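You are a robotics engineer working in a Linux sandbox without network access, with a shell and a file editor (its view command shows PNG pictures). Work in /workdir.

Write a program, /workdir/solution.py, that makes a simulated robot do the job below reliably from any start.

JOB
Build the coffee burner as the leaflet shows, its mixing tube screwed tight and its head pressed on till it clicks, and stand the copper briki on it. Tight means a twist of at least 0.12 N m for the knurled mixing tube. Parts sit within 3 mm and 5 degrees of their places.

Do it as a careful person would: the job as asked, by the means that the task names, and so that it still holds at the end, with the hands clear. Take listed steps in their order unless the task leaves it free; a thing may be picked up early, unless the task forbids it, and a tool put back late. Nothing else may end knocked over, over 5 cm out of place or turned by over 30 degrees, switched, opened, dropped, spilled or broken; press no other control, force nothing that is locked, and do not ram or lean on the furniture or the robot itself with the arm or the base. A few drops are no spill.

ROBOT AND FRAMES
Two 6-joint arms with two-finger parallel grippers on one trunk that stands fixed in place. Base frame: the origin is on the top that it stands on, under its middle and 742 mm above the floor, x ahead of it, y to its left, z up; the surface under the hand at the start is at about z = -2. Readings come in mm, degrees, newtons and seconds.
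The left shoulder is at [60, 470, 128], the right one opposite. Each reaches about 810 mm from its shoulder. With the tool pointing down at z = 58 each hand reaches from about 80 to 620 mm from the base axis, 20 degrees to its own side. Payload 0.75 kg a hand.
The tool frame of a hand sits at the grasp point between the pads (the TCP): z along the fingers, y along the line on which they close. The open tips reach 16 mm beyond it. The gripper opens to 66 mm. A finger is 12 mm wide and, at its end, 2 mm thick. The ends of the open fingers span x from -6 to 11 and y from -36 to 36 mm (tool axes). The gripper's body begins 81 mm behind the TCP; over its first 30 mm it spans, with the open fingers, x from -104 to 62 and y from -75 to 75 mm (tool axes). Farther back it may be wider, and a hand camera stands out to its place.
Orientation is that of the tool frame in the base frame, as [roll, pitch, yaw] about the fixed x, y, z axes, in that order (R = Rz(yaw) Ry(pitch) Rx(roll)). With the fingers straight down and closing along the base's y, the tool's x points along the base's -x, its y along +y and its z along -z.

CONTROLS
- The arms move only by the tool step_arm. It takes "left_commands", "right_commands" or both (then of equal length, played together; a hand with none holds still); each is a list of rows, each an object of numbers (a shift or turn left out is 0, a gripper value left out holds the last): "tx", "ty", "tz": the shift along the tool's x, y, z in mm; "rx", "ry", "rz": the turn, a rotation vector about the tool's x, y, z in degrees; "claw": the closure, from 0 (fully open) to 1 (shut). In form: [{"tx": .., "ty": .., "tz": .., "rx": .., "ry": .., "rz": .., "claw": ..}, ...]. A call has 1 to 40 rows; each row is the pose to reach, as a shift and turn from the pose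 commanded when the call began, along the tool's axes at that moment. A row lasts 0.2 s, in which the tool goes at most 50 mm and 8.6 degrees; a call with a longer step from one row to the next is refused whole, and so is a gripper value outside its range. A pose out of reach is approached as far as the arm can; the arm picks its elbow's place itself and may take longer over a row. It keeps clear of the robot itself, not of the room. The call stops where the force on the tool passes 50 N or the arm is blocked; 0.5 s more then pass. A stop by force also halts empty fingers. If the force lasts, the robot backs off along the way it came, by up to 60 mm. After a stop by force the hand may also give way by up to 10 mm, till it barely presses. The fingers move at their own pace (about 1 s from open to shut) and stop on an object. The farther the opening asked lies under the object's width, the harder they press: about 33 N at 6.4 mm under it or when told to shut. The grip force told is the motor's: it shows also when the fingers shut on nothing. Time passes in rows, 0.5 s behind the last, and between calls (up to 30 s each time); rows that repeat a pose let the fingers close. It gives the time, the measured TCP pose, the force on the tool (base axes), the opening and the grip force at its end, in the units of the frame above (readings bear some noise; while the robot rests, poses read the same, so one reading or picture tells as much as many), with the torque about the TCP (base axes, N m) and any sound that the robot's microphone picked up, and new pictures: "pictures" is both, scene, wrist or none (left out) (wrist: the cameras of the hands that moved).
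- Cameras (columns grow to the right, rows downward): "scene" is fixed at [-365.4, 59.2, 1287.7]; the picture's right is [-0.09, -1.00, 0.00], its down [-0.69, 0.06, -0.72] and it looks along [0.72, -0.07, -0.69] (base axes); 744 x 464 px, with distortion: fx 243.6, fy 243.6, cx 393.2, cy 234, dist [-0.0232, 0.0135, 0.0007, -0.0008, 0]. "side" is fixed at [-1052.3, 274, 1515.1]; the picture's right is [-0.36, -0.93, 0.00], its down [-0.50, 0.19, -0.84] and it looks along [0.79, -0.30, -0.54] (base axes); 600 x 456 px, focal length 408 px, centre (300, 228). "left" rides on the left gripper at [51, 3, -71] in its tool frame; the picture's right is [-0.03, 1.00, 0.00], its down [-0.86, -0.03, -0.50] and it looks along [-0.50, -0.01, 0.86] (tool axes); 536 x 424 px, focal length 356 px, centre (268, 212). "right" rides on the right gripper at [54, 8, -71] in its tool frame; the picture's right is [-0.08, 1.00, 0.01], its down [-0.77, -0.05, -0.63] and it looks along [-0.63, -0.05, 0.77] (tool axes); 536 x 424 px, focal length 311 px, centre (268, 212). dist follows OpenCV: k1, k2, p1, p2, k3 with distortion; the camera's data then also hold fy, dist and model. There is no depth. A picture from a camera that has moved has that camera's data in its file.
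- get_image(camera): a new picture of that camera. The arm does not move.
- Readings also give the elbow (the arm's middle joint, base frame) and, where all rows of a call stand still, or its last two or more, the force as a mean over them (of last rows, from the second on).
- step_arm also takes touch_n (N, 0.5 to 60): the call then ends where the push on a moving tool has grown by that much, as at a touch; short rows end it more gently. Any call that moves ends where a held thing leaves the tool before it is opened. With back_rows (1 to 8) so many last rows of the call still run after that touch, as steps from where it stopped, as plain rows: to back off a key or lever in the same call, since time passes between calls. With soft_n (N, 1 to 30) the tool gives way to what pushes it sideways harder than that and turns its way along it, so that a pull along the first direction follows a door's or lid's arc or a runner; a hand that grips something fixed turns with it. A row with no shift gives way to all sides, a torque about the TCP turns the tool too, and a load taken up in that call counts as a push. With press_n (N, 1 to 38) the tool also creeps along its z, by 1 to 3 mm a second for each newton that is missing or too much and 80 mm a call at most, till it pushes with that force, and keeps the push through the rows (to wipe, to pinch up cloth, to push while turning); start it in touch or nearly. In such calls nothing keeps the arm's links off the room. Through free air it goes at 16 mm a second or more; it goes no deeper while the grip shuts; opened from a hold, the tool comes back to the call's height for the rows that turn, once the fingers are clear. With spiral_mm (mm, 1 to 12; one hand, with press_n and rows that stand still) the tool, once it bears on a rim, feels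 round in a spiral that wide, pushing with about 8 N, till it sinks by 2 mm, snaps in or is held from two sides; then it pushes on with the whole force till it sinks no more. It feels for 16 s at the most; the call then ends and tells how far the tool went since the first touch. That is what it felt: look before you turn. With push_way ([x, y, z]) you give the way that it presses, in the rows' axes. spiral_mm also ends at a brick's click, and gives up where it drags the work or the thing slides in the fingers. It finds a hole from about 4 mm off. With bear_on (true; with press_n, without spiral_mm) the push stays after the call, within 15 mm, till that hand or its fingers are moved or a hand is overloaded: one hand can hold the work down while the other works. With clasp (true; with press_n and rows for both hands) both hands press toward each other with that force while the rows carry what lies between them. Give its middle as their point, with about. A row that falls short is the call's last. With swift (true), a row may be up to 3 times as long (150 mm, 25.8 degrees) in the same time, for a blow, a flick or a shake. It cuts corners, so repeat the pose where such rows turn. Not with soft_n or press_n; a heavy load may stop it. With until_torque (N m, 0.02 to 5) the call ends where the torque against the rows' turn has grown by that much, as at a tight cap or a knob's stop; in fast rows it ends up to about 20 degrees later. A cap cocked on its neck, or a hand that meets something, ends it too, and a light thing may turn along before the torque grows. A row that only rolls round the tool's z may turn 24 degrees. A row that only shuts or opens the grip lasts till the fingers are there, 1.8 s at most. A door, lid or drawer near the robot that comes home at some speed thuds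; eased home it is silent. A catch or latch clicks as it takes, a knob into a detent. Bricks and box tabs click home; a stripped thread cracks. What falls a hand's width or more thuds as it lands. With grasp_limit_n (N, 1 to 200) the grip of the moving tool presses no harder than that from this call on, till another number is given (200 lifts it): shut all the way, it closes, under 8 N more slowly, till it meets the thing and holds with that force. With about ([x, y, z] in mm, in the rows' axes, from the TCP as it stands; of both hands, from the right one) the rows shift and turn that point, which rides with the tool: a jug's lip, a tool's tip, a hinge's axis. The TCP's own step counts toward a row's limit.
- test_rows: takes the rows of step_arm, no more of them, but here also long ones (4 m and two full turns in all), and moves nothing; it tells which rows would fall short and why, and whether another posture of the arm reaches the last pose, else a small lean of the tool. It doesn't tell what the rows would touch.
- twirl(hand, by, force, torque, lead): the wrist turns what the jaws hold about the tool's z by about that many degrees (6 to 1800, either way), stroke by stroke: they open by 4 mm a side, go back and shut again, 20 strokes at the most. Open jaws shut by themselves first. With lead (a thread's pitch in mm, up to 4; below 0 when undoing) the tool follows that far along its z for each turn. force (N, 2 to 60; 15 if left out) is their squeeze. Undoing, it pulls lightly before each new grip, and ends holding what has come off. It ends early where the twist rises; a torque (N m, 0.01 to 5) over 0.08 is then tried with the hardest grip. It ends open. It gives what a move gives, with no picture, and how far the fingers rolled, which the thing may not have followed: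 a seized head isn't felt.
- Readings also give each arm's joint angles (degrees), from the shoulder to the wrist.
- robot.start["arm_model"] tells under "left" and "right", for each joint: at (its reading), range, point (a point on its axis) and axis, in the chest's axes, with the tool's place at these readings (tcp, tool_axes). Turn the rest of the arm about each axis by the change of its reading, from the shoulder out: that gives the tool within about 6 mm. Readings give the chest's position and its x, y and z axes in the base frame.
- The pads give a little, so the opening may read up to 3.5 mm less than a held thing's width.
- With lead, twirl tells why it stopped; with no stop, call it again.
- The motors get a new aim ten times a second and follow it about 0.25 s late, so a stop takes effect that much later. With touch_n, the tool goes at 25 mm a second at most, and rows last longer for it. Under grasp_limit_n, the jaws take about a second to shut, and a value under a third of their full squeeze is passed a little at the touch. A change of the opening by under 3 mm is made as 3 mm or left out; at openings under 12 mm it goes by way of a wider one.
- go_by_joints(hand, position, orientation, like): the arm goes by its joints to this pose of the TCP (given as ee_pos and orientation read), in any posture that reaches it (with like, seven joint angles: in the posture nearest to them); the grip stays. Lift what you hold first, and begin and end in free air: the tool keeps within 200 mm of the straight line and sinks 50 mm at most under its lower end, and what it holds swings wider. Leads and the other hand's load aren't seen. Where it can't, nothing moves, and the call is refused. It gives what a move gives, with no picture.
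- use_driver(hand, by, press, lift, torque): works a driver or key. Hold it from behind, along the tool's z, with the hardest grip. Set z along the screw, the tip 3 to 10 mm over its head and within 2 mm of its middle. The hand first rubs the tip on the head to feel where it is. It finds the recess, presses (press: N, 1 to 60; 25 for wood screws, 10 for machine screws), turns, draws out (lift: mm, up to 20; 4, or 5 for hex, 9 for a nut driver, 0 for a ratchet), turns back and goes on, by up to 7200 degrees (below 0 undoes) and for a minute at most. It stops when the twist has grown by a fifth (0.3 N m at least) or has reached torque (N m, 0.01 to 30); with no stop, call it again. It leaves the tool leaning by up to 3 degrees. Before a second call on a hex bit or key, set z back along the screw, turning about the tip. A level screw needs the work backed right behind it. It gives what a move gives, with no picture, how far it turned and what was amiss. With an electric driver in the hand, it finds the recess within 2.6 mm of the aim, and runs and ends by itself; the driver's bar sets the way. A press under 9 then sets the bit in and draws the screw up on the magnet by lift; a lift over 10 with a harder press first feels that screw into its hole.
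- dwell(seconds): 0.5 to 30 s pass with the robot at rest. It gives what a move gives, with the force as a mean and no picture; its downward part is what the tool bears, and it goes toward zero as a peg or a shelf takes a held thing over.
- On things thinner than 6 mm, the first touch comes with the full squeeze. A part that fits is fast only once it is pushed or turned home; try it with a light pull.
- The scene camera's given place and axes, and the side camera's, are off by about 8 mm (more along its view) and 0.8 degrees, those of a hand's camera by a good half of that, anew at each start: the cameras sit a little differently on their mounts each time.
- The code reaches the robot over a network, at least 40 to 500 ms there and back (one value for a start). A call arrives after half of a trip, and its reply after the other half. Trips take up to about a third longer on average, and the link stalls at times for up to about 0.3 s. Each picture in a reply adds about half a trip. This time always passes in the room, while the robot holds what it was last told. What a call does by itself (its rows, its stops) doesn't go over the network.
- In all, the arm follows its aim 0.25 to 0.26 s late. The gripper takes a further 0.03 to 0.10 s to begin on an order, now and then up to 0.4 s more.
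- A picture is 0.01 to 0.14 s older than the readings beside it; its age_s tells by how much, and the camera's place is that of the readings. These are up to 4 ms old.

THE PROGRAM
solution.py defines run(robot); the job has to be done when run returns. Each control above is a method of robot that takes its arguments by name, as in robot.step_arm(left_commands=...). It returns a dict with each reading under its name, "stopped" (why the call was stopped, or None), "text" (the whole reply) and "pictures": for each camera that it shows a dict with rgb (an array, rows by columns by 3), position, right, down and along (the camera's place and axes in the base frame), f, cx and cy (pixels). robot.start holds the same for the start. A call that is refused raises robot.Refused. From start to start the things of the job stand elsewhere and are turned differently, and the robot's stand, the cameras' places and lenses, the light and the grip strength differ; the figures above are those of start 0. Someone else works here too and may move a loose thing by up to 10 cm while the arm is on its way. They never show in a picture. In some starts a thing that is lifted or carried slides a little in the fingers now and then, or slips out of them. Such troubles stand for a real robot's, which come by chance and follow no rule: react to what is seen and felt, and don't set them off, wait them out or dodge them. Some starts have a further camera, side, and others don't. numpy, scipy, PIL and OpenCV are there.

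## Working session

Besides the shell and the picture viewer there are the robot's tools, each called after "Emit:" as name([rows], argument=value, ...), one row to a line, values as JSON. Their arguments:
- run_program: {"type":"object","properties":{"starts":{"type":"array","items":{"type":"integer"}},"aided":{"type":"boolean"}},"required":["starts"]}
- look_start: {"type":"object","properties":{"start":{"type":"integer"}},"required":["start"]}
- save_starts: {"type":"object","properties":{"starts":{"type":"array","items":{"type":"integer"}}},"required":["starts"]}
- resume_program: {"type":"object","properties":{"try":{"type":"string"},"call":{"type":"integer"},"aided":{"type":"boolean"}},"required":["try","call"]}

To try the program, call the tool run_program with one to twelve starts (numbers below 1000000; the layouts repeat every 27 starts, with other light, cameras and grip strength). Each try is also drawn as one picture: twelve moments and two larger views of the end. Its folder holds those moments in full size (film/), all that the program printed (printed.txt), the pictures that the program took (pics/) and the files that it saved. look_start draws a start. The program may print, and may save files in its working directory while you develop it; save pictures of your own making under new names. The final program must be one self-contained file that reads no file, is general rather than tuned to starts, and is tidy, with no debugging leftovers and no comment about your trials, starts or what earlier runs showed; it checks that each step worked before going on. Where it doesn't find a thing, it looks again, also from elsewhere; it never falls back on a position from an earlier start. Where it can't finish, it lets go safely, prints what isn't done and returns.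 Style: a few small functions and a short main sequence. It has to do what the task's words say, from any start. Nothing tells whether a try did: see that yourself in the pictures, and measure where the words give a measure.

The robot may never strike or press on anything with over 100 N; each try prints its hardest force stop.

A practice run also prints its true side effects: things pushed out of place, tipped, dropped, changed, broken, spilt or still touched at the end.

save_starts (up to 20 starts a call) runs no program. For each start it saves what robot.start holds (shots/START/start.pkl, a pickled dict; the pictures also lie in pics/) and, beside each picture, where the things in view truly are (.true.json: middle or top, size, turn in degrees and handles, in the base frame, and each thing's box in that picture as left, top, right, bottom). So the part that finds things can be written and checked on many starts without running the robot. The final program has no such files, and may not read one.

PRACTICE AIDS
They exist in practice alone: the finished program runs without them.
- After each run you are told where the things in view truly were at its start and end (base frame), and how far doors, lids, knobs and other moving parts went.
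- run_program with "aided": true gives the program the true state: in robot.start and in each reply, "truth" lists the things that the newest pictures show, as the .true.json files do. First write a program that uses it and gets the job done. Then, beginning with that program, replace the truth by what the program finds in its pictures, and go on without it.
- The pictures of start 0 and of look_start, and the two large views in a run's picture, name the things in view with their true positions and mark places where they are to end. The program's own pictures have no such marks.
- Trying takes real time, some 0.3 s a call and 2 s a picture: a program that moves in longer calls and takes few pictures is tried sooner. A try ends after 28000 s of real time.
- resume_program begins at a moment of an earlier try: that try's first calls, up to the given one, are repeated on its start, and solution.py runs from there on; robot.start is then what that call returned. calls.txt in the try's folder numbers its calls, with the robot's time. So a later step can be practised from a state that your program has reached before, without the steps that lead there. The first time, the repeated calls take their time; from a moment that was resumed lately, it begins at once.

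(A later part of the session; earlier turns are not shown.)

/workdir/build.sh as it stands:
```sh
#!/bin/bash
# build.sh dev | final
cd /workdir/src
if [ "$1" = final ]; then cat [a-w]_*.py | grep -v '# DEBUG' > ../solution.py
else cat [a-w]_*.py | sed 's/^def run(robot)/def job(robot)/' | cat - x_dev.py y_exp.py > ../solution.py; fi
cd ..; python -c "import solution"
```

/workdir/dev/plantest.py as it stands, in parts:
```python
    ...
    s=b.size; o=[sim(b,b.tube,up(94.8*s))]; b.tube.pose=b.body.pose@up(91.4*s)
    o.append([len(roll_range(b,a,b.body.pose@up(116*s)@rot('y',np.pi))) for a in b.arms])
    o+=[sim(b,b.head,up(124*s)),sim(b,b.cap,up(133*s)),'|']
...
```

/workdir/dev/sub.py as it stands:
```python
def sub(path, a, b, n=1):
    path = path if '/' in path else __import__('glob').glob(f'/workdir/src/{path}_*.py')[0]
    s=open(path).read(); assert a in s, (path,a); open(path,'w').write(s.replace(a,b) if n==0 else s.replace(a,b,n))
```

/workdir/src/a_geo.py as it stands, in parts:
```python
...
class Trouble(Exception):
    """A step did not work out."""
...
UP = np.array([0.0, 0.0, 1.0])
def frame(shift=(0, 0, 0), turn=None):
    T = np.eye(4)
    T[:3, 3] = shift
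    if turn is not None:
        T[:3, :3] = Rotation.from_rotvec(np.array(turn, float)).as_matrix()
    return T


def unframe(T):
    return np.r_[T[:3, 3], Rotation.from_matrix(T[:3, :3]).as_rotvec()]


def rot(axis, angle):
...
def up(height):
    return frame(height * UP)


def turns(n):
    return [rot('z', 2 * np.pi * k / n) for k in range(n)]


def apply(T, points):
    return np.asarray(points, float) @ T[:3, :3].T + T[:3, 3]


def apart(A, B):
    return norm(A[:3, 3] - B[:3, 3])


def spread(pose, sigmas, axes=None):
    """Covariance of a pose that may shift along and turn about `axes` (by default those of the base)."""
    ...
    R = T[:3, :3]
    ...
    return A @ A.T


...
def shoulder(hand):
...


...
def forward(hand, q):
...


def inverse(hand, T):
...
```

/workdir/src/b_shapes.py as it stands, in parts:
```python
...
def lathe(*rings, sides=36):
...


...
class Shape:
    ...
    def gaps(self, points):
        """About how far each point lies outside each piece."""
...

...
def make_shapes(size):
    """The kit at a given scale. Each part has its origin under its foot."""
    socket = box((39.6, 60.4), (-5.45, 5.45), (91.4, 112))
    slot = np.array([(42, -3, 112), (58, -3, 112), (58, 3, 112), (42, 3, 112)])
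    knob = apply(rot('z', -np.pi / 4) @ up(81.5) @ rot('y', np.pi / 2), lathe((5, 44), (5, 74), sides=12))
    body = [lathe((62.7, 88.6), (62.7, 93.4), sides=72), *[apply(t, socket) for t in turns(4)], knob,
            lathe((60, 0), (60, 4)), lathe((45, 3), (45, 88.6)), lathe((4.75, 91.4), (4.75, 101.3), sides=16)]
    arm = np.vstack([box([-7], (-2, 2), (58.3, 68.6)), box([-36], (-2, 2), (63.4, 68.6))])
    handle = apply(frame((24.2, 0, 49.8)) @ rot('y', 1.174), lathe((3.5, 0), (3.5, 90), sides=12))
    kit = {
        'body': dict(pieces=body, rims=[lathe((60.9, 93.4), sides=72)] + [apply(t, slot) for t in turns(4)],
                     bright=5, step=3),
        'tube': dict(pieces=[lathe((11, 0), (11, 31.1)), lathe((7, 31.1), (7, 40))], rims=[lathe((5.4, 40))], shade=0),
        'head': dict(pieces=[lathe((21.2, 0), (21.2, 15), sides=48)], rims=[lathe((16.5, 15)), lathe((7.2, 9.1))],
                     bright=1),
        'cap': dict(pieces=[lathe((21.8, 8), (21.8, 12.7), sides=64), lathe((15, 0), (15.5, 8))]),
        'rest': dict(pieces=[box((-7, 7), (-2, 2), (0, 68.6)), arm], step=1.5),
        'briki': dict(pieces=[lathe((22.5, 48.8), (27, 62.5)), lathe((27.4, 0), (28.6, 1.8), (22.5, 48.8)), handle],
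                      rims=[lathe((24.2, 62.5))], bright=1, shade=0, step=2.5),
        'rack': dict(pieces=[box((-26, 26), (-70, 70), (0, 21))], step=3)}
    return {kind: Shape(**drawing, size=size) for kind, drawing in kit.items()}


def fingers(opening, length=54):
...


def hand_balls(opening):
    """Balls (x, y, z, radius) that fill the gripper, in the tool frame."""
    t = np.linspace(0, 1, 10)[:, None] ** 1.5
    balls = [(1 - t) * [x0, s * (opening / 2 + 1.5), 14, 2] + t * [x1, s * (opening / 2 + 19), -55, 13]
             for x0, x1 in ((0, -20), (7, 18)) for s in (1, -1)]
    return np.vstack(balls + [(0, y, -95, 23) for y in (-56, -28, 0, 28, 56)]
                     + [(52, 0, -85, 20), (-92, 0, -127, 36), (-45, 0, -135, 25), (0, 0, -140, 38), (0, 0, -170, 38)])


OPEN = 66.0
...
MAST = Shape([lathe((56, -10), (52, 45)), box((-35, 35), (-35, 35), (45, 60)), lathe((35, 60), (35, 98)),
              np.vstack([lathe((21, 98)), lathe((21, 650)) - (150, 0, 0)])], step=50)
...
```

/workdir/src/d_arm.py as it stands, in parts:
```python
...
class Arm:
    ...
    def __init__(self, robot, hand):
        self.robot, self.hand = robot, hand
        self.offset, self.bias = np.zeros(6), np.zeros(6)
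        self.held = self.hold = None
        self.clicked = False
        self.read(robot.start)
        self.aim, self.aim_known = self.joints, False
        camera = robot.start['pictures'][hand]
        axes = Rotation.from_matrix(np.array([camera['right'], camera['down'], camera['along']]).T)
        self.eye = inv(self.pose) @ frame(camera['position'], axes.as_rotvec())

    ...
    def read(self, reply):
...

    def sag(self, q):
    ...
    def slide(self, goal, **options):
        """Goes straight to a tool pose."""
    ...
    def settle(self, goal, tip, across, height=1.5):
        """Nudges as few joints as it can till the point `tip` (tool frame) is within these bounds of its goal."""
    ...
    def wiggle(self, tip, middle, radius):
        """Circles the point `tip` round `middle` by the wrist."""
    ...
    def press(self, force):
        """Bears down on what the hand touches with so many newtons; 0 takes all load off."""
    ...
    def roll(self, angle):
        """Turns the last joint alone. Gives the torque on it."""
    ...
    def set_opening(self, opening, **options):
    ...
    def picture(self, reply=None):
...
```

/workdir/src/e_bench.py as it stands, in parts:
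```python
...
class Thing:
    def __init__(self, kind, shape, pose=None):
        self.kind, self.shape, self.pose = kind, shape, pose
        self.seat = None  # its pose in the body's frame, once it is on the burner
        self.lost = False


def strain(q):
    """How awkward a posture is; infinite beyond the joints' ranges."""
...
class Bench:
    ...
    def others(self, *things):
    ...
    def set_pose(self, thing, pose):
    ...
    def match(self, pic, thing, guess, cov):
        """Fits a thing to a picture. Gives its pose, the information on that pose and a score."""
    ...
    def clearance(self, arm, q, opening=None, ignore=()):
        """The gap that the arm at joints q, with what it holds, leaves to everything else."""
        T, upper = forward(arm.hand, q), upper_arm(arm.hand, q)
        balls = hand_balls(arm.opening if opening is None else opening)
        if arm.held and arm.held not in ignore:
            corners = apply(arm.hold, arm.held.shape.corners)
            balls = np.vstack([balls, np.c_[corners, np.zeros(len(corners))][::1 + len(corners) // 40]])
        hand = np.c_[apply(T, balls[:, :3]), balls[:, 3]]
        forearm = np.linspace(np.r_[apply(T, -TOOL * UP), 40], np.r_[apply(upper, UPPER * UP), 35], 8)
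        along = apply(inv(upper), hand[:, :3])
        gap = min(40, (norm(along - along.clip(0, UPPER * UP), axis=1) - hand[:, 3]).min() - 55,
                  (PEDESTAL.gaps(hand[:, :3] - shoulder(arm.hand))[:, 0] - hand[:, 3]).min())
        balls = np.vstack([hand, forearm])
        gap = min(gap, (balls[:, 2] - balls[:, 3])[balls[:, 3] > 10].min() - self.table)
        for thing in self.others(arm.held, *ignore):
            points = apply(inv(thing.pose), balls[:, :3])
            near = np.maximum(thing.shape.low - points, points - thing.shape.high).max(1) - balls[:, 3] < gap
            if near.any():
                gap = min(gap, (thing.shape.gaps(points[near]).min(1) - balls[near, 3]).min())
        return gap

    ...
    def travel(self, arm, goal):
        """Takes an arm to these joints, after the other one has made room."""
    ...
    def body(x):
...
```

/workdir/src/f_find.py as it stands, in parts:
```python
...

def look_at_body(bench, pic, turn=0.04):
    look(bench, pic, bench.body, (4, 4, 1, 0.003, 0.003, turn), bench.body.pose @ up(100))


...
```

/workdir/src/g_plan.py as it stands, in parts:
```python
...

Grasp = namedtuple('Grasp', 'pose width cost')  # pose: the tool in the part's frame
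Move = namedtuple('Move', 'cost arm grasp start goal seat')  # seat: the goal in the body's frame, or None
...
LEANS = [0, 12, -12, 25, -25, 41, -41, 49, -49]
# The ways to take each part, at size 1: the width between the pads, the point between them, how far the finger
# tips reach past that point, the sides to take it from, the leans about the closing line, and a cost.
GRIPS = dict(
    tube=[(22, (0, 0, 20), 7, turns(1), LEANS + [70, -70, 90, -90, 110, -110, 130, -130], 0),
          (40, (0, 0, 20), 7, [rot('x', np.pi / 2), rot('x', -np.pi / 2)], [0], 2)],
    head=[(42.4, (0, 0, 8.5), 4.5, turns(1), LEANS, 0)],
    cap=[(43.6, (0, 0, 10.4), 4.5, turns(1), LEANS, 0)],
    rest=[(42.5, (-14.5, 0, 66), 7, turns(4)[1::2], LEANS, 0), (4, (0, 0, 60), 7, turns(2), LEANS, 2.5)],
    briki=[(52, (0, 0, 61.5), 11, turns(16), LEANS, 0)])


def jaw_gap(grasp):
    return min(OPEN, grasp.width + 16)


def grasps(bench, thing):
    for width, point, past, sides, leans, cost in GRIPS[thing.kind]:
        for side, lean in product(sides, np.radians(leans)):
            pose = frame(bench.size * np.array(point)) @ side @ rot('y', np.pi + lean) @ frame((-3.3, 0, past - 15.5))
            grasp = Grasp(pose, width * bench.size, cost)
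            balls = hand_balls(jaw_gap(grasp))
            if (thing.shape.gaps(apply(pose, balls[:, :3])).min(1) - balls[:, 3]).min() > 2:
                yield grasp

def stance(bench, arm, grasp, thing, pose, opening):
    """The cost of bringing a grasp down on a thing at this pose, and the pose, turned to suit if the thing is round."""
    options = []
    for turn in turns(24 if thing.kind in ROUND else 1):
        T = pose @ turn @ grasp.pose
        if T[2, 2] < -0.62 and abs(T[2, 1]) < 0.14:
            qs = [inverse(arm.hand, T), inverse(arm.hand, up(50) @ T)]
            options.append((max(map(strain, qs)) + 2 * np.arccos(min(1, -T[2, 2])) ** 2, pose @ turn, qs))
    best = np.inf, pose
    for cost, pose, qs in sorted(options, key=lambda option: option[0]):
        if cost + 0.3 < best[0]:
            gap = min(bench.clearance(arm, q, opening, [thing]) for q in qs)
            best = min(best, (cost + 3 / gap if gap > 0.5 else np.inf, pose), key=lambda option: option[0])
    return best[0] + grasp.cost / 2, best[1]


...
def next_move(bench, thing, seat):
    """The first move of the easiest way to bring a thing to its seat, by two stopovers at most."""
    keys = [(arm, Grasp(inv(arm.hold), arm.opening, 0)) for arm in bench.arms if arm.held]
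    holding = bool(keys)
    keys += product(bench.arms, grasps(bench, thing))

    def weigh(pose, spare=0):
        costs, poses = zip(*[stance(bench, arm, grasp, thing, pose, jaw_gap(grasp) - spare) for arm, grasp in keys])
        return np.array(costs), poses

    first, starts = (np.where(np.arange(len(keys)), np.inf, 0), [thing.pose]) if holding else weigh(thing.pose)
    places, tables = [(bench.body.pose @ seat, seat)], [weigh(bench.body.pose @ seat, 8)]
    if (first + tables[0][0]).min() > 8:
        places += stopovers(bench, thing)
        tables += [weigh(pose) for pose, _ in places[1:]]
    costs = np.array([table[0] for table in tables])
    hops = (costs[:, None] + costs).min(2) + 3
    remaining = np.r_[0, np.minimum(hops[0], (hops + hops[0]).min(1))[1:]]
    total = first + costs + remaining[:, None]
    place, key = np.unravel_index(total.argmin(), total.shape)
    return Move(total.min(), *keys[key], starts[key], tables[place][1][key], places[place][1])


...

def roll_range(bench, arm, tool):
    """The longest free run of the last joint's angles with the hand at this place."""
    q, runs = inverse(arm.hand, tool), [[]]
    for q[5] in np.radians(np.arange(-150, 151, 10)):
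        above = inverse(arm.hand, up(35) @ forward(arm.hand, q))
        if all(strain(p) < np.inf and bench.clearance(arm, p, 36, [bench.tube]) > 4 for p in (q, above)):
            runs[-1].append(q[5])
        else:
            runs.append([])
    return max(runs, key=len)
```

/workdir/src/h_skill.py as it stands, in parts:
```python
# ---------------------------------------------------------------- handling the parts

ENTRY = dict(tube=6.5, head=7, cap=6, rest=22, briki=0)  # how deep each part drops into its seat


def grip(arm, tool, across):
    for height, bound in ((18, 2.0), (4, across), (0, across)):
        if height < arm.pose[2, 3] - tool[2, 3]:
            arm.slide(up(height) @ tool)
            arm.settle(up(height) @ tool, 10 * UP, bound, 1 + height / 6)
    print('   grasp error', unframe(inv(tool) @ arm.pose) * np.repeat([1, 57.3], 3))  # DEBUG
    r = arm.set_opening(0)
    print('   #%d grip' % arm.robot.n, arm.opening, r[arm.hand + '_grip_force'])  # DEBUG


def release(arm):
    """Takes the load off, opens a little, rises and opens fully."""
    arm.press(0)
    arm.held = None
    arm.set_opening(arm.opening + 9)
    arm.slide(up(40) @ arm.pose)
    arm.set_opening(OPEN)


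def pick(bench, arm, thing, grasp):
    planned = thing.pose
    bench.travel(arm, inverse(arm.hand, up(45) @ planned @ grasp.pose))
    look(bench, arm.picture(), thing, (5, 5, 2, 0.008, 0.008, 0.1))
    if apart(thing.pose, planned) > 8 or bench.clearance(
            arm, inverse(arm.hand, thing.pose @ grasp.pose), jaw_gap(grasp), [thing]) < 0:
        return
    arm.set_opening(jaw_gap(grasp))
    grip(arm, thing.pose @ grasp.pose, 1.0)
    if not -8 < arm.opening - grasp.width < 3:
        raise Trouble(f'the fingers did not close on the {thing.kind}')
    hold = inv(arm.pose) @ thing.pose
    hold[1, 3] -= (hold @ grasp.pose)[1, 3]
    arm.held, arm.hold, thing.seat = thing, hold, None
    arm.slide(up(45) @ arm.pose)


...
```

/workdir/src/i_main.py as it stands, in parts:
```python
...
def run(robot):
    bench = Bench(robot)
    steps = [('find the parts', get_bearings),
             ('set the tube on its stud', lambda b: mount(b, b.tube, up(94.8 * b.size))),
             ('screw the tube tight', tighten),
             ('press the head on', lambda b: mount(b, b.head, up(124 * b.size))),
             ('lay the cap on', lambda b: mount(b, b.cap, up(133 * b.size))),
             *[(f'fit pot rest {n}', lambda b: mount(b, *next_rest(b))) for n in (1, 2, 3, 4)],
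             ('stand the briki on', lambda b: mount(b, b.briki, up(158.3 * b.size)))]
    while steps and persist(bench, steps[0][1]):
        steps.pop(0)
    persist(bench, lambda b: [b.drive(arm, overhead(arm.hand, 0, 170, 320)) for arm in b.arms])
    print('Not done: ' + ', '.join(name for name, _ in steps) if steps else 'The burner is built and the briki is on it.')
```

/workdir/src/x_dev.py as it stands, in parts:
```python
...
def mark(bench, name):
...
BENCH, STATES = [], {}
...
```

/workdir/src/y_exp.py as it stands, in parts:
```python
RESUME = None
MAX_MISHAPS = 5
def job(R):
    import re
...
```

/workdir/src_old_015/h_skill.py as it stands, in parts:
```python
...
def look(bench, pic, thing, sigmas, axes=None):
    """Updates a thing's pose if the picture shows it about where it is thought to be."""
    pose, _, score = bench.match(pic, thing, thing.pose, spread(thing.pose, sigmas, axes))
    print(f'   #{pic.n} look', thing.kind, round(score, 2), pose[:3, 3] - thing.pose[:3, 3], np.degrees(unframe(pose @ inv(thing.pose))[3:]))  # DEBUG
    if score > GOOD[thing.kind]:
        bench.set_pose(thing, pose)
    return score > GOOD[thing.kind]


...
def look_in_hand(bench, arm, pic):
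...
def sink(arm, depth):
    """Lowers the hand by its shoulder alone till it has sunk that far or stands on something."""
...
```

```bash
cd /workdir && python - <<'E'
import sys; sys.path.insert(0,'dev')
from sub import sub
sub('b',"[(52, 0, -85, 20), (-92, 0, -127, 36), (-45, 0, -135, 25)","[(48, 0, -85, 20), (-82, 0, -127, 35), (-45, 0, -135, 25)")
sub('b',"""rims=[lathe((16.5, 15)), lathe((7.2, 9.1))],
                     bright=1),""","""rims=[lathe((16.5, 15)), lathe((7.2, 9.1))],
                     bright=1, shade=0),""")
sub('e',"""        self.lost = False
""","""        self.lost = False
        self.misses = []  # the arms and grasps that have failed on it
""")
sub('e',"""        for thing in self.others(arm.held, *ignore):
            points""","""        mast_as_reckoned = Thing('mast', MAST, T @ inv(forward(arm.hand, q - arm.offset - arm.sag(q))))
        for thing in self.others(arm.held, *ignore) + [mast_as_reckoned]:
            points""")
sub('g',"Grasp = namedtuple('Grasp', 'pose width cost')  # pose: the tool in the part's frame",
"Grasp = namedtuple('Grasp', 'pose width gap cost')  # pose: the tool in the part's frame; gap: the opening before")
s=open('src/g_plan.py').read()
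a=s.index("# The ways to take"); b=s.index("def stance")
s=s[:a]+'''# The ways to take each part, at size 1: the width between the pads, the point between them, how far the finger
# tips reach past that point, the sides to take it from, the leans about the closing line, the play and a cost.
GRIPS = dict(
    tube=[(22, (0, 0, 20), 7, turns(1), LEANS + [70, -70, 90, -90, 110, -110, 130, -130], 14, 0),
          (40, (0, 0, 20), 7, [rot('x', np.pi / 2), rot('x', -np.pi / 2)], [0], 12, 2)],
    head=[(42.4, (0, 0, 8.5), 4.5, turns(1), LEANS, 14, 0)],
    cap=[(43.6, (0, 0, 10.4), 4.5, turns(1), LEANS, 14, 0)],
    rest=[(42.5, (-14.5, 0, 66), 7, turns(4)[1::2], LEANS, 10, 0), (4, (0, 0, 60), 7, turns(2), LEANS, 12, 2.5)],
    briki=[(52, (0, 0, 61.5), 11, turns(16), LEANS, 18, 0)])


def grasps(bench, thing):
    for width, point, past, sides, leans, play, cost in GRIPS[thing.kind]:
        gap = min(OPEN, width * bench.size + play)
        balls = hand_balls(gap)
        for side, lean in product(sides, np.radians(leans)):
            pose = frame(bench.size * np.array(point)) @ side @ rot('y', np.pi + lean) @ frame((-3.3, 0, past - 15.5))
            if (thing.shape.gaps(apply(pose, balls[:, :3])).min(1) - balls[:, 3]).min() > 2:
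                yield Grasp(pose, width * bench.size, gap, cost)


'''+s[b:]
open('src/g_plan.py','w').write(s)
sub('g',"def stance(bench, arm, grasp, thing, pose, opening):","def stance(bench, arm, grasp, thing, pose):")
sub('g',"bench.clearance(arm, q, opening, [thing])","bench.clearance(arm, q, grasp.gap, [thing])")
sub('g',"Grasp(inv(arm.hold), arm.opening, 0))","Grasp(inv(arm.hold), arm.opening, arm.gap, 0))")
sub('g',"def weigh(pose, spare=0):","def weigh(pose):")
sub('g',"thing, pose, jaw_gap(grasp) - spare)","thing, pose)")
sub('g',"""    places, tables = [(bench.body.pose @ seat, seat)], [weigh(bench.body.pose @ seat, 8)]""",
"""    first = first + [sum(3 for a, g in thing.misses if a is arm and norm(g.pose - grasp.pose) < 3) for arm, grasp in keys]
    places, tables = [(bench.body.pose @ seat, seat)], [weigh(bench.body.pose @ seat)]""")
sub('d',"""        self.clicked = False
""","""        self.gap = OPEN  # the opening from which the fingers last shut
        self.clicked = False
""")
s=open('src/h_skill.py').read()
s='''# ---------------------------------------------------------------- handling the parts

ENTRY = dict(tube=6.5, head=0, cap=6, rest=22, briki=0)  # how deep each part drops into its seat


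def descend(arm, tool, across):
    for height, bound in ((18, 2.0), (4, across), (0, across)):
        if height < arm.pose[2, 3] - tool[2, 3]:
            arm.slide(up(height) @ tool)
            arm.settle(up(height) @ tool, 10 * UP, bound, 1 + height / 6)
    print('   #%d down' % arm.robot.n, unframe(inv(tool) @ arm.pose) * np.repeat([1, 57.3], 3))  # DEBUG


def grip(arm, thing, width):
    arm.gap = arm.opening
    arm.set_opening(0)
    print('   #%d grip' % arm.robot.n, arm.opening, round(arm.opening - width, 1))  # DEBUG
    if not -8 < arm.opening - width < 3:
        raise Trouble(f'the fingers did not close on the {thing.kind}')


def release(arm):
    """Takes the load off, opens as wide as before the grip and rises."""
    arm.press(0)
    arm.held = None
    arm.set_opening(arm.gap)
    arm.slide(up(40) @ arm.pose)


def pick(bench, arm, thing, grasp):
    planned = thing.pose
    arm.set_opening(grasp.gap)
    bench.travel(arm, inverse(arm.hand, up(45) @ planned @ grasp.pose))
    look(bench, arm.picture(), thing, (5, 5, 2, 0.008, 0.008, 0.1))
    q = inverse(arm.hand, thing.pose @ grasp.pose)
    if apart(thing.pose, planned) > 8 or strain(q) == np.inf or bench.clearance(arm, q, ignore=[thing]) < 0:
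        return
    descend(arm, thing.pose @ grasp.pose, 1.0)
    grip(arm, thing, grasp.width)
    hold = inv(arm.pose) @ thing.pose
    hold[1, 3] -= (hold @ grasp.pose)[1, 3]
    arm.held, arm.hold, thing.seat = thing, hold, None
    arm.slide(up(45) @ arm.pose)


def lower(arm, goal, entry):
    """Lowers the held thing to its goal. If it has to enter a seat, it is wiggled till it drops in."""
    thing = arm.held

    def height():
        return thing.pose[2, 3] - goal[2, 3]

    def rep(tag): print('   #%d' % arm.robot.n, tag, thing.pose[:3, 3] - goal[:3, 3], np.degrees(unframe(thing.pose @ inv(goal))[3:]), arm.robot.last.get(arm.hand + '_force'))  # DEBUG
    rep('over')  # DEBUG
    arm.sink(height() - entry + 6)
    rep('sunk')  # DEBUG
    if entry:
        for radius in (1.5, 2.5, 3.5):
            if height() > entry - 3:
                arm.wiggle(thing.pose[:3, 3], goal[:3, 3], radius)
                rep('wiggle')  # DEBUG
        if height() > entry - 3:
            raise Trouble(f'the {thing.kind} does not go into its seat')
        arm.sink(max(0, height()) + 3)
        rep('down')  # DEBUG


def put(bench, arm, goal, seated):
    """Sets the held thing down on the table, or into its seat on the body, and lets go."""
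    thing, seat = arm.held, inv(bench.body.pose) @ goal
    entry = ENTRY[thing.kind] * bench.size * seated
    bench.travel(arm, inverse(arm.hand, up(entry + 26) @ goal @ inv(arm.hold)))
    pic = arm.picture()
    look_in_hand(bench, pic)
    if seated:
        look_at_body(bench, pic)
        goal = bench.body.pose @ seat
    q = inverse(arm.hand, goal @ inv(arm.hold))
    if strain(q) == np.inf or bench.clearance(arm, q, ignore=[thing]) < -1:
        return
    tool = up(entry + 4) @ goal @ inv(arm.hold)
    arm.slide(up(1) @ tool)
    arm.settle(tool, arm.hold[:3, 3], 0.5 if seated else 3, 2.5)
    lower(arm, goal, entry)
    release(arm)
    thing.pose = goal
    if seated:
        check_seat(bench, arm, thing, seat)


def check_seat(bench, arm, thing, seat):
    """Looks whether a part that was just let go sits where it belongs."""
    thing.seat = seat
    if bench.clearance(arm, arm.q, OPEN) > 3:
        arm.set_opening(OPEN)
    pic = arm.picture()
    look_at_body(bench, pic, 0.15)
    thing.seat = None
    look(bench, pic, thing, (2, 2, 2, 0.03, 0.03, 0.03))
    off = unframe(inv(bench.body.pose @ seat) @ thing.pose)
    print('   seat', thing.kind, off * np.repeat([1, 57.3], 3))  # DEBUG
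    across, height, tilt, turn = (1.8, 4, 0.07, 0.055) if thing is bench.briki else (3, 6, 0.12, 0.2)
    if norm(off[:2]) > across or abs(off[2]) > height or norm(off[3:5]) > tilt or abs(off[5]) > turn:
        raise Trouble(f'the {thing.kind} does not sit right')
    thing.seat = seat


def mount(bench, thing, seat):
    """Brings a part to its seat, a pose in the body's frame."""
    for _ in range(8):
        if thing.seat is not None and apart(thing.seat, seat) < 10:
            return
        move = next_move(bench, thing, seat)
        mark(bench, f'{thing.kind} cost {move.cost:.1f} {move.arm.hand} lean {np.degrees(np.arccos(-move.grasp.pose[2, 2])):.0f} w {move.grasp.width:.1f} to {move.goal[:3, 3]}')  # DEBUG
        if move.cost == np.inf:
            thing.lost = True
            raise Trouble(f'no grasp brings the {thing.kind} to its seat')
        thing.misses.append((move.arm, move.grasp))
        if not move.arm.held:
            thing.pose = move.start
            pick(bench, move.arm, thing, move.grasp)
        if move.arm.held:
            put(bench, move.arm, move.goal, move.seat is not None)
        thing.misses.pop()
    raise Trouble(f'the {thing.kind} takes too many moves')


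def come_over(bench, arm, roll, opening, height, tip):
    """Brings the point `tip` of the upright hand onto the burner's axis."""
    def tool():
        q = inverse(arm.hand, bench.body.pose @ up(height * bench.size) @ rot('y', np.pi))
        return forward(arm.hand, np.r_[q[:5], roll]) @ frame(-np.array(tip))

    arm.set_opening(opening)
    bench.travel(arm, inverse(arm.hand, up(45) @ tool()))
    look_at_body(bench, arm.picture(), 0.15)
    descend(arm, tool(), 0.7)


def screw_stroke(arm, end, idle):
    """Turns the gripped tube, bearing down so that the body stays put. Tells whether it has come tight."""
    floor, twists, heavy = arm.pose[2, 3] - 6, [0.04] * 4, 0
    arm.press(14)
    while arm.q[5] < end and arm.pose[2, 3] > floor and heavy < 22:
        level = max(np.mean(twists[-3:]), twists[-1] - 0.015)
        twists.append(arm.roll(0.02 if level > 0.09 else 0.05 if level > 0.035 else 0.17) - idle)
        heavy += level > 0.09
        if level > 0.09 and heavy in (12, 17):
            arm.press(heavy + 8)
        if arm.pose[2, 3] > floor and (np.mean(twists[-4:]) > 0.17 or heavy > 16 and np.mean(twists[-8:]) > 0.14):
            print('      tight', round(idle, 3), np.array(twists[-24:]), heavy, round(arm.pose[2, 3] - floor, 1))  # DEBUG
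            return True
    print('      stroke', round(idle, 3), np.mean(twists[4:]).round(3), np.array(twists[-12:]), len(twists), heavy, round(arm.pose[2, 3] - floor, 1))  # DEBUG
    return False


def tighten(bench):
    """Screws the tube down its stud, stroke by stroke, till it takes well over the asked twist."""
    mount(bench, bench.tube, up(94.8 * bench.size))
    arm, rolls = upright_hand(bench)
    mark(bench, f'tighten {arm.hand} {len(rolls)}')  # DEBUG
    for _ in range(2 + 150 // len(rolls)):
        come_over(bench, arm, rolls[0], 36, 116, (0, 0, 0))
        idle = np.mean([arm.roll(0.025) for _ in range(9)][1:])
        grip(arm, bench.tube, 22 * bench.size)
        tight = screw_stroke(arm, rolls[-1] - 0.17, idle)
        release(arm)
        if tight:
            return check_seat(bench, arm, bench.tube, up(91.4 * bench.size))
    bench.tube.seat = None
    raise Trouble('the tube does not come tight')


def press_head(bench):
    """Sets the head on the tube's neck and presses it with the finger tips, ever harder, till it clicks."""
    mount(bench, bench.head, up(129 * bench.size))
    arm, rolls = upright_hand(bench)
    mark(bench, f'press {arm.hand} {len(rolls)}')  # DEBUG
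    come_over(bench, arm, np.median(rolls), 16 * bench.size, 143, (3.3, 0, 15.5))
    arm.sink(10)
    for force in (12, 20, 27, 33, 38, 42):
        clicked = any(a.clicked for a in bench.arms)
        r = arm.press(min(force, 20) if clicked else force)
        print('      press', force, r[arm.hand + '_force'], (inv(bench.body.pose) @ arm.pose @ up(15.5))[:3, 3] / bench.size)  # DEBUG
        if clicked:
            break
    arm.press(0)
    arm.slide(up(45) @ arm.pose)
    if not any(a.clicked for a in bench.arms):
        bench.head.seat = None
        raise Trouble('the head does not click on')
    check_seat(bench, arm, bench.head, up(124 * bench.size))


def back_off(bench):
    """After a mishap: lets go of what is not being carried, and lifts the hands clear."""
    for arm in bench.arms:
        if arm.held and arm.opening < 0.5:
            arm.held.lost = True
            arm.held = None
        if arm.pose[2, 3] < 250:
            arm.press(0)
            if not arm.held and arm.opening < arm.gap:
                arm.set_opening(arm.gap)
            arm.slide(up(35) @ arm.pose)


'''
open('src/h_skill.py','w').write(s)
s=open('src/g_plan.py').read()
s=s[:s.index("def roll_range")]+'''def roll_range(bench, arm):
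    """The longest free run of the last joint's angles with the hand upright on the tube."""
    q, runs = inverse(arm.hand, bench.body.pose @ up(116 * bench.size) @ rot('y', np.pi)), [[]]
    for q[5] in np.radians(np.arange(-150, 151, 10)):
        above = inverse(arm.hand, up(45) @ forward(arm.hand, q))
        if all(strain(p) < np.inf and bench.clearance(arm, p, 36, [bench.tube, bench.head]) > 4 for p in (q, above)):
            runs[-1].append(q[5])
        else:
            runs.append([])
    return max(runs, key=len)


def upright_hand(bench):
    """The arm that works best straight over the burner, and the angles to which its last joint can go there."""
    arm, rolls = max([(arm, roll_range(bench, arm)) for arm in bench.arms],
                     key=lambda option: len(option[1]) - norm(shoulder(option[0].hand) - bench.body.pose[:3, 3]) / 30)
    if len(rolls) < 6:
        raise Trouble('no hand has room over the burner')
    return arm, rolls


'''
open('src/g_plan.py','w').write(s)
sub('f',"def look_at_body(","""def look_in_hand(bench, pic):
    \"\"\"Sees how the held thing has settled between the fingers.\"\"\"
    thing = pic.arm.held
    cov = spread(thing.pose, (2, 0.3, 2, 0.025, 0.09, 0.04), pic.arm.pose @ up(8))
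    pose, _, score = bench.match(pic, thing, thing.pose, cov)
    print(f'   #{pic.n} in hand', thing.kind, round(score, 2), pose[:3, 3] - thing.pose[:3, 3], np.degrees(unframe(pose @ inv(thing.pose))[3:]))  # DEBUG
    if score > 0.25:
        bench.set_pose(thing, pose)


def look_at_body(""")
sub('i',"""             ('set the tube on its stud', lambda b: mount(b, b.tube, up(94.8 * b.size))),
             ('screw the tube tight', tighten),
             ('press the head on', lambda b: mount(b, b.head, up(124 * b.size))),""","""             ('screw the tube on tight', tighten),
             ('press the head on', press_head),""")
sub('dev/plantest.py',"roll_range(b,a,b.body.pose@up(116*s)@rot('y',np.pi))","roll_range(b,a)")
open('src/y_exp.py','w').write("RESUME = None\nMAX_MISHAPS = 6\n")
E
./build.sh && (python dev/plantest.py 9 36 6 33 & python dev/plantest.py 8 35 1 3; wait)
```

```text
8 l49(4) [0, 31] r0(1) r12(1) | r0(2) r0(1) r0(1) r0(1) | r0(1) 4s
9 r41(7) [31, 0] l0(1) l0(1) | r41(5) r25(4) r12(3) r12(3) | r25(2) 4s
35 l49(4) [0, 31] r0(1) r12(1) | r0(2) r0(1) r0(1) r0(1) | r0(1) 4s
36 r41(7) [31, 0] l0(1) l0(1) | r41(5) r25(4) r12(3) r12(3) | r25(2) 4s
6 r41(5) [31, 0] l0(0) l12(1) | r41(6)* r25(6) r12(4) r12(4)* | l12(1) 4s
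1 l49(4) [31, 31] l0(1) l0(1) | r0(2) r0(2) r0(2) r0(2) | r12(1) 5s
33 r41(5) [31, 0] l0(0) l12(1) | r41(6)* r25(6) r12(4) r12(4)* | l12(1) 4s
3 l90(7)l49(4) [31, 31] l0(1) l0(1) | r0(2) r0(2) r0(2) r0(2) | r12(1) 12s
```

```bash
cd /workdir && python - <<'E'
import sys; sys.path.insert(0,'dev')
from sub import sub
sub('h',"            return check_seat(bench, arm, bench.tube, up(91.4 * bench.size))","            bench.tube.seat = up(91.4 * bench.size)\n            return look_at_body(bench, arm.picture(), 0.2)")
sub('h',"    check_seat(bench, arm, bench.head, up(124 * bench.size))","    bench.head.seat = up(124 * bench.size)")
# keep the reply short: prints go to a file, only a digest to stdout
sub('x',"np.set_printoptions(","""_print, _out = print, []
def print(*a):
    _out.append(' '.join(map(str, a)))
    if str(a[0]).startswith(('Mishap', 'Not done', 'The burner', 'Traceback', 'calls')) or not BENCH or not isinstance(BENCH[0].arms[0].robot, Rec): _print(*a)
np.set_printoptions(""")
sub('x',"print(traceback.format_exc()[-900:])","print('Traceback', traceback.format_exc()[-500:])")
sub('x',"        STATES[R.n] = pickle","        open('out.txt', 'w').write('\\n'.join(_out))\n        STATES[R.n] = pickle")
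E
./build.sh
```

```text
(no output)
```

Emit:
run_program(starts=[9,6,8,1,44,45], aided=true)

```text
start 9: the program crashed; ended at 223 s after 90 calls; force stops 0; side effects: none; picture: runs/022_start9/film.png
truly, at the start (base frame, mm): burner body middle [254.0, 60.0, 49.0], turned 29.0 degrees; flame cap middle [117.0, 201.0, -1.0], turned 123.0 degrees; pot rest middle [321.0, -165.0, 32.0], turned -175.0 degrees; pot rest middle [324.0, -201.0, 32.0], turned -175.0 degrees; pot rest middle [327.0, -237.0, 32.0], turned -175.0 degrees; pot rest middle [330.0, -273.0, 32.0], turned -175.0 degrees; copper briki middle [166.0, -189.0, 37.0], turned 13.0 degrees; knurled mixing tube middle [88.0, 26.0, 4.0], turned -73.0 degrees; burner head middle [-3.0, 192.0, 1.0], turned -151.0 degrees; leaflet middle [513.0, -70.0, 132.0], turned -95.0 degrees; pot rest rack middle [311.0, -220.0, 4.0], turned -175.0 degrees
truly, at the end (base frame, mm): burner body middle [254.0, 60.0, 49.0], turned 29.0 degrees; flame cap middle [117.0, 201.0, -1.0], turned 123.0 degrees; pot rest middle [321.0, -165.0, 32.0], turned -175.0 degrees; pot rest middle [324.0, -201.0, 32.0], turned -175.0 degrees; pot rest middle [327.0, -237.0, 32.0], turned -175.0 degrees; pot rest middle [330.0, -273.0, 32.0], turned -175.0 degrees; copper briki middle [166.0, -189.0, 37.0], turned 13.0 degrees; knurled mixing tube middle [88.0, 26.0, 4.0], turned -73.0 degrees; burner head middle [-3.0, 192.0, 1.0], turned -151.0 degrees; leaflet middle [513.0, -70.0, 132.0], turned -95.0 degrees; pot rest rack middle [311.0, -220.0, 4.0], turned -175.0 degrees; ouzo glass middle [556.0, -544.0, 42.0], turned -125.0 degrees
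Traceback ^^^^^^^^^^^^^^^^^^^^^^^^^^
  File "solution.py", line 402, in rows
    reply = self.read(self.robot.step_arm(**{self.hand + '_commands': rows}, **options))
                      ~~~~~~~~~~~~~~~~~~~^^^^^^^^^^^^^^^^^^^^^^^^^^^^^^^^^^^^^^^^^^^^^^
  File "solution.py", line 1120, in call
    if BENCH: STATES[s.n] = pickle.dumps(state(BENCH[0]))
                            ~~~~~~~~~~~~^^^^^^^^^^^^^^^^^
_pickle.PicklingError: Can't pickle <class '<run_path>.Arm'>: import of module '<run_path>' failed

calls 90 cpu 21
Traceback (most recent call last):
  File "solution.py", line 1223, in run
    STATES[R.n] = pickle.dumps(state(BENCH[0])); pickle.dump(STATES, open('states.pkl', 'wb'))
                  ~~~~~~~~~~~~^^^^^^^^^^^^^^^^^
_pickle.PicklingError: Can't pickle <class '<run_path>.Arm'>: import of module '<run_path>' failed

start 6: the program crashed; ended at 219 s after 94 calls; force stops 0; side effects: none; picture: runs/022_start6/film.png
truly, at the start (base frame, mm): burner body middle [145.0, 99.0, 49.0], turned 36.0 degrees; flame cap middle [179.0, 398.0, 2.0], turned -157.0 degrees; pot rest middle [53.0, -284.0, 33.0], turned -39.0 degrees; pot rest middle [74.0, -258.0, 33.0], turned -39.0 degrees; pot rest middle [96.0, -232.0, 33.0], turned -39.0 degrees; pot rest middle [117.0, -207.0, 33.0], turned -39.0 degrees; copper briki middle [223.0, -104.0, 37.0], turned 21.0 degrees; knurled mixing tube middle [-4.0, -82.0, 7.0], turned -26.0 degrees; burner head middle [200.0, 260.0, 4.0], turned 83.0 degrees; leaflet middle [454.0, -8.0, 136.0], turned -94.0 degrees; pot rest rack middle [95.0, -254.0, 6.0], turned -39.0 degrees; ouzo glass middle [562.0, -489.0, 48.0], turned -32.0 degrees
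truly, at the end (base frame, mm): burner body middle [145.0, 99.0, 49.0], turned 36.0 degrees; flame cap middle [179.0, 398.0, 2.0], turned -157.0 degrees; pot rest middle [53.0, -284.0, 33.0], turned -39.0 degrees; pot rest middle [74.0, -258.0, 33.0], turned -39.0 degrees; pot rest middle [96.0, -232.0, 33.0], turned -39.0 degrees; pot rest middle [117.0, -207.0, 33.0], turned -39.0 degrees; copper briki middle [223.0, -104.0, 37.0], turned 21.0 degrees; knurled mixing tube middle [-4.0, -82.0, 7.0], turned -26.0 degrees; burner head middle [200.0, 260.0, 4.0], turned 83.0 degrees; leaflet middle [454.0, -8.0, 136.0], turned -94.0 degrees; pot rest rack middle [95.0, -254.0, 6.0], turned -39.0 degrees; ouzo glass middle [562.0, -489.0, 48.0], turned -32.0 degrees
Traceback ^^^^^^^^^^^^^^^^^^^^^^^^^^
  File "solution.py", line 402, in rows
    reply = self.read(self.robot.step_arm(**{self.hand + '_commands': rows}, **options))
                      ~~~~~~~~~~~~~~~~~~~^^^^^^^^^^^^^^^^^^^^^^^^^^^^^^^^^^^^^^^^^^^^^^
  File "solution.py", line 1120, in call
    if BENCH: STATES[s.n] = pickle.dumps(state(BENCH[0]))
                            ~~~~~~~~~~~~^^^^^^^^^^^^^^^^^
_pickle.PicklingError: Can't pickle <class '<run_path>.Arm'>: import of module '<run_path>' failed

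calls 94 cpu 11
Traceback (most recent call last):
  File "solution.py", line 1223, in run
    STATES[R.n] = pickle.dumps(state(BENCH[0])); pickle.dump(STATES, open('states.pkl', 'wb'))
                  ~~~~~~~~~~~~^^^^^^^^^^^^^^^^^
_pickle.PicklingError: Can't pickle <class '<run_path>.Arm'>: import of module '<run_path>' failed

start 8: the program crashed; ended at 213 s after 96 calls; force stops 0; side effects: none; picture: runs/022_start8/film.png
truly, at the start (base frame, mm): burner body middle [283.0, -116.0, 49.0], turned 99.0 degrees; flame cap middle [261.0, 44.0, -2.0], turned -53.0 degrees; pot rest middle [27.0, -153.0, 31.0], turned -109.0 degrees; pot rest middle [62.0, -165.0, 31.0], turned -109.0 degrees; pot rest middle [97.0, -178.0, 31.0], turned -109.0 degrees; pot rest middle [132.0, -190.0, 31.0], turned -109.0 degrees; copper briki middle [269.0, -389.0, 36.0], turned -57.0 degrees; knurled mixing tube middle [176.0, 179.0, 2.0], turned 34.0 degrees; burner head middle [119.0, -38.0, -1.0], turned -97.0 degrees; cappuccino cup middle [529.0, 506.0, 24.0], turned -56.0 degrees; wine jug middle [447.0, 794.0, 53.0], turned -33.0 degrees; pot rest rack middle [74.0, -186.0, 2.0], turned -109.0 degrees; leaflet middle [494.0, -45.0, 130.0], turned -80.0 degrees
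truly, at the end (base frame, mm): burner body middle [283.0, -116.0, 49.0], turned 99.0 degrees; flame cap middle [261.0, 44.0, -2.0], turned -53.0 degrees; pot rest middle [27.0, -153.0, 31.0], turned -109.0 degrees; pot rest middle [62.0, -165.0, 31.0], turned -109.0 degrees; pot rest middle [97.0, -178.0, 31.0], turned -109.0 degrees; pot rest middle [132.0, -190.0, 31.0], turned -109.0 degrees; copper briki middle [269.0, -389.0, 36.0], turned -57.0 degrees; knurled mixing tube middle [176.0, 179.0, 2.0], turned 34.0 degrees; burner head middle [119.0, -38.0, -1.0], turned -97.0 degrees; leaflet middle [494.0, -45.0, 130.0], turned -80.0 degrees; pot rest rack middle [74.0, -186.0, 2.0], turned -109.0 degrees
Traceback ^^^^^^^^^^^^^^^^^^^^^^^^^^
  File "solution.py", line 402, in rows
    reply = self.read(self.robot.step_arm(**{self.hand + '_commands': rows}, **options))
                      ~~~~~~~~~~~~~~~~~~~^^^^^^^^^^^^^^^^^^^^^^^^^^^^^^^^^^^^^^^^^^^^^^
  File "solution.py", line 1120, in call
    if BENCH: STATES[s.n] = pickle.dumps(state(BENCH[0]))
                            ~~~~~~~~~~~~^^^^^^^^^^^^^^^^^
_pickle.PicklingError: Can't pickle <class '<run_path>.Arm'>: import of module '<run_path>' failed

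calls 96 cpu 12
Traceback (most recent call last):
  File "solution.py", line 1223, in run
    STATES[R.n] = pickle.dumps(state(BENCH[0])); pickle.dump(STATES, open('states.pkl', 'wb'))
                  ~~~~~~~~~~~~^^^^^^^^^^^^^^^^^
_pickle.PicklingError: Can't pickle <class '<run_path>.Arm'>: import of module '<run_path>' failed

start 1: the program crashed; ended at 220 s after 91 calls; force stops 0; side effects: none; picture: runs/022_start1/film.png
truly, at the start (base frame, mm): burner body middle [143.0, -5.0, 50.0], turned 97.0 degrees; flame cap middle [316.0, 202.0, 2.0], turned -67.0 degrees; pot rest middle [79.0, -108.0, 33.0], turned -107.0 degrees; pot rest middle [112.0, -118.0, 33.0], turned -107.0 degrees; pot rest middle [145.0, -127.0, 33.0], turned -107.0 degrees; pot rest middle [178.0, -137.0, 33.0], turned -107.0 degrees; copper briki middle [198.0, -298.0, 38.0], turned -31.0 degrees; knurled mixing tube middle [228.0, 125.0, 7.0], turned 69.0 degrees; burner head middle [2.0, 144.0, 3.0], turned 170.0 degrees; cappuccino cup middle [473.0, 552.0, 29.0], turned -58.0 degrees; ouzo glass middle [609.0, -427.0, 52.0], turned -19.0 degrees; leaflet middle [470.0, -77.0, 124.0], turned -77.0 degrees; pot rest rack middle [125.0, -136.0, 6.0], turned -107.0 degrees
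truly, at the end (base frame, mm): burner body middle [143.0, -5.0, 50.0], turned 97.0 degrees; flame cap middle [316.0, 202.0, 2.0], turned -67.0 degrees; pot rest middle [79.0, -108.0, 33.0], turned -107.0 degrees; pot rest middle [112.0, -118.0, 33.0], turned -107.0 degrees; pot rest middle [145.0, -127.0, 33.0], turned -107.0 degrees; pot rest middle [178.0, -137.0, 33.0], turned -107.0 degrees; copper briki middle [198.0, -298.0, 38.0], turned -31.0 degrees; knurled mixing tube middle [228.0, 125.0, 7.0], turned 69.0 degrees; burner head middle [2.0, 144.0, 3.0], turned 170.0 degrees; pot rest rack middle [125.0, -136.0, 6.0], turned -107.0 degrees; leaflet middle [470.0, -77.0, 124.0], turned -77.0 degrees
Traceback ^^^^^^^^^^^^^^^^^^^^^^^^^^
  File "solution.py", line 402, in rows
    reply = self.read(self.robot.step_arm(**{self.hand + '_commands': rows}, **options))
                      ~~~~~~~~~~~~~~~~~~~^^^^^^^^^^^^^^^^^^^^^^^^^^^^^^^^^^^^^^^^^^^^^^
  File "solution.py", line 1120, in call
    if BENCH: STATES[s.n] = pickle.dumps(state(BENCH[0]))
                            ~~~~~~~~~~~~^^^^^^^^^^^^^^^^^
_pickle.PicklingError: Can't pickle <class '<run_path>.Arm'>: import of module '<run_path>' failed

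calls 91 cpu 11
Traceback (most recent call last):
  File "solution.py", line 1223, in run
    STATES[R.n] = pickle.dumps(state(BENCH[0])); pickle.dump(STATES, open('states.pkl', 'wb'))
                  ~~~~~~~~~~~~^^^^^^^^^^^^^^^^^
_pickle.PicklingError: Can't pickle <class '<run_path>.Arm'>: import of module '<run_path>' failed

start 44: the program crashed; ended at 209 s after 93 calls; force stops 0; side effects: none; picture: runs/022_start44/film.png
truly, at the start (base frame, mm): burner body middle [223.0, 36.0, 48.0], turned 31.0 degrees; flame cap middle [-12.0, 243.0, -3.0], turned -148.0 degrees; pot rest middle [163.0, -293.0, 30.0], turned -127.0 degrees; pot rest middle [193.0, -315.0, 30.0], turned -127.0 degrees; pot rest middle [222.0, -337.0, 30.0], turned -127.0 degrees; pot rest middle [251.0, -359.0, 30.0], turned -127.0 degrees; copper briki middle [132.0, -177.0, 35.0], turned 178.0 degrees; knurled mixing tube middle [121.0, 228.0, 2.0], turned 89.0 degrees; burner head middle [196.0, 404.0, -2.0], turned 95.0 degrees; leaflet middle [465.0, 52.0, 131.0], turned -90.0 degrees; pot rest rack middle [199.0, -337.0, 1.0], turned -127.0 degrees; ouzo glass middle [619.0, -444.0, 40.0], turned -100.0 degrees
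truly, at the end (base frame, mm): burner body middle [223.0, 36.0, 48.0], turned 31.0 degrees; flame cap middle [-12.0, 243.0, -3.0], turned -148.0 degrees; pot rest middle [163.0, -293.0, 30.0], turned -127.0 degrees; pot rest middle [193.0, -315.0, 30.0], turned -127.0 degrees; pot rest middle [222.0, -337.0, 30.0], turned -127.0 degrees; pot rest middle [251.0, -359.0, 30.0], turned -127.0 degrees; copper briki middle [132.0, -177.0, 35.0], turned 178.0 degrees; knurled mixing tube middle [121.0, 228.0, 2.0], turned 89.0 degrees; burner head middle [196.0, 404.0, -2.0], turned 95.0 degrees; leaflet middle [465.0, 52.0, 131.0], turned -90.0 degrees; pot rest rack middle [199.0, -337.0, 1.0], turned -127.0 degrees
Traceback ^^^^^^^^^^^^^^^^^^^^^^^^^^
  File "solution.py", line 402, in rows
    reply = self.read(self.robot.step_arm(**{self.hand + '_commands': rows}, **options))
                      ~~~~~~~~~~~~~~~~~~~^^^^^^^^^^^^^^^^^^^^^^^^^^^^^^^^^^^^^^^^^^^^^^
  File "solution.py", line 1120, in call
    if BENCH: STATES[s.n] = pickle.dumps(state(BENCH[0]))
                            ~~~~~~~~~~~~^^^^^^^^^^^^^^^^^
_pickle.PicklingError: Can't pickle <class '<run_path>.Arm'>: import of module '<run_path>' failed

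calls 93 cpu 11
Traceback (most recent call last):
  File "solution.py", line 1223, in run
    STATES[R.n] = pickle.dumps(state(BENCH[0])); pickle.dump(STATES, open('states.pkl', 'wb'))
                  ~~~~~~~~~~~~^^^^^^^^^^^^^^^^^
_pickle.PicklingError: Can't pickle <class '<run_path>.Arm'>: import of module '<run_path>' failed

start 45: the program crashed; ended at 219 s after 95 calls; force stops 0; side effects: none; picture: runs/022_start45/film.png
truly, at the start (base frame, mm): burner body middle [243.0, 49.0, 54.0], turned 102.0 degrees; flame cap middle [214.0, 232.0, 4.0], turned -116.0 degrees; pot rest middle [198.0, -95.0, 37.0], turned -77.0 degrees; pot rest middle [233.0, -87.0, 37.0], turned -77.0 degrees; pot rest middle [269.0, -79.0, 37.0], turned -77.0 degrees; pot rest middle [304.0, -71.0, 37.0], turned -77.0 degrees; copper briki middle [193.0, -254.0, 42.0], turned 13.0 degrees; knurled mixing tube middle [125.0, 130.0, 9.0], turned 98.0 degrees; burner head middle [61.0, 293.0, 5.0], turned -109.0 degrees; pot rest rack middle [254.0, -97.0, 8.0], turned -77.0 degrees; leaflet middle [491.0, 72.0, 135.0], turned -88.0 degrees; ouzo glass middle [494.0, -407.0, 50.0], turned -103.0 degrees
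truly, at the end (base frame, mm): burner body middle [243.0, 49.0, 54.0], turned 102.0 degrees; flame cap middle [214.0, 232.0, 4.0], turned -116.0 degrees; pot rest middle [198.0, -95.0, 37.0], turned -77.0 degrees; pot rest middle [233.0, -87.0, 37.0], turned -77.0 degrees; pot rest middle [269.0, -79.0, 37.0], turned -77.0 degrees; pot rest middle [304.0, -71.0, 37.0], turned -77.0 degrees; copper briki middle [193.0, -254.0, 42.0], turned 13.0 degrees; knurled mixing tube middle [125.0, 130.0, 9.0], turned 98.0 degrees; burner head middle [61.0, 293.0, 5.0], turned -109.0 degrees; leaflet middle [491.0, 72.0, 135.0], turned -88.0 degrees; pot rest rack middle [254.0, -97.0, 8.0], turned -77.0 degrees; ouzo glass middle [494.0, -407.0, 50.0], turned -103.0 degrees
Traceback ^^^^^^^^^^^^^^^^^^^^^^^^^^
  File "solution.py", line 402, in rows
    reply = self.read(self.robot.step_arm(**{self.hand + '_commands': rows}, **options))
                      ~~~~~~~~~~~~~~~~~~~^^^^^^^^^^^^^^^^^^^^^^^^^^^^^^^^^^^^^^^^^^^^^^
  File "solution.py", line 1120, in call
    if BENCH: STATES[s.n] = pickle.dumps(state(BENCH[0]))
                            ~~~~~~~~~~~~^^^^^^^^^^^^^^^^^
_pickle.PicklingError: Can't pickle <class '<run_path>.Arm'>: import of module '<run_path>' failed

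calls 95 cpu 17
Traceback (most recent call last):
  File "solution.py", line 1223, in run
    STATES[R.n] = pickle.dumps(state(BENCH[0])); pickle.dump(STATES, open('states.pkl', 'wb'))
                  ~~~~~~~~~~~~^^^^^^^^^^^^^^^^^
_pickle.PicklingError: Can't pickle <class '<run_path>.Arm'>: import of module '<run_path>' failed
```

```bash
cd /workdir && python - <<'E'
import sys; sys.path.insert(0,'dev')
from sub import sub
sub('h',"thing.misses.append((move.arm, move.grasp))","thing.misses.append((move.arm.hand, move.grasp.pose))")
sub('g',"[sum(3 for a, g in thing.misses if a is arm and norm(g.pose - grasp.pose) < 3) for arm, grasp in keys]","[sum(3 for hand, T in thing.misses if hand == a.hand and norm(T - g.pose) < 3) for a, g in keys]")
sub('e',"# the arms and grasps that have failed on it","# the hands and grasp poses that have failed on it")
E
./build.sh; rm -rf runs/022_*
```

```text
(no output)
```

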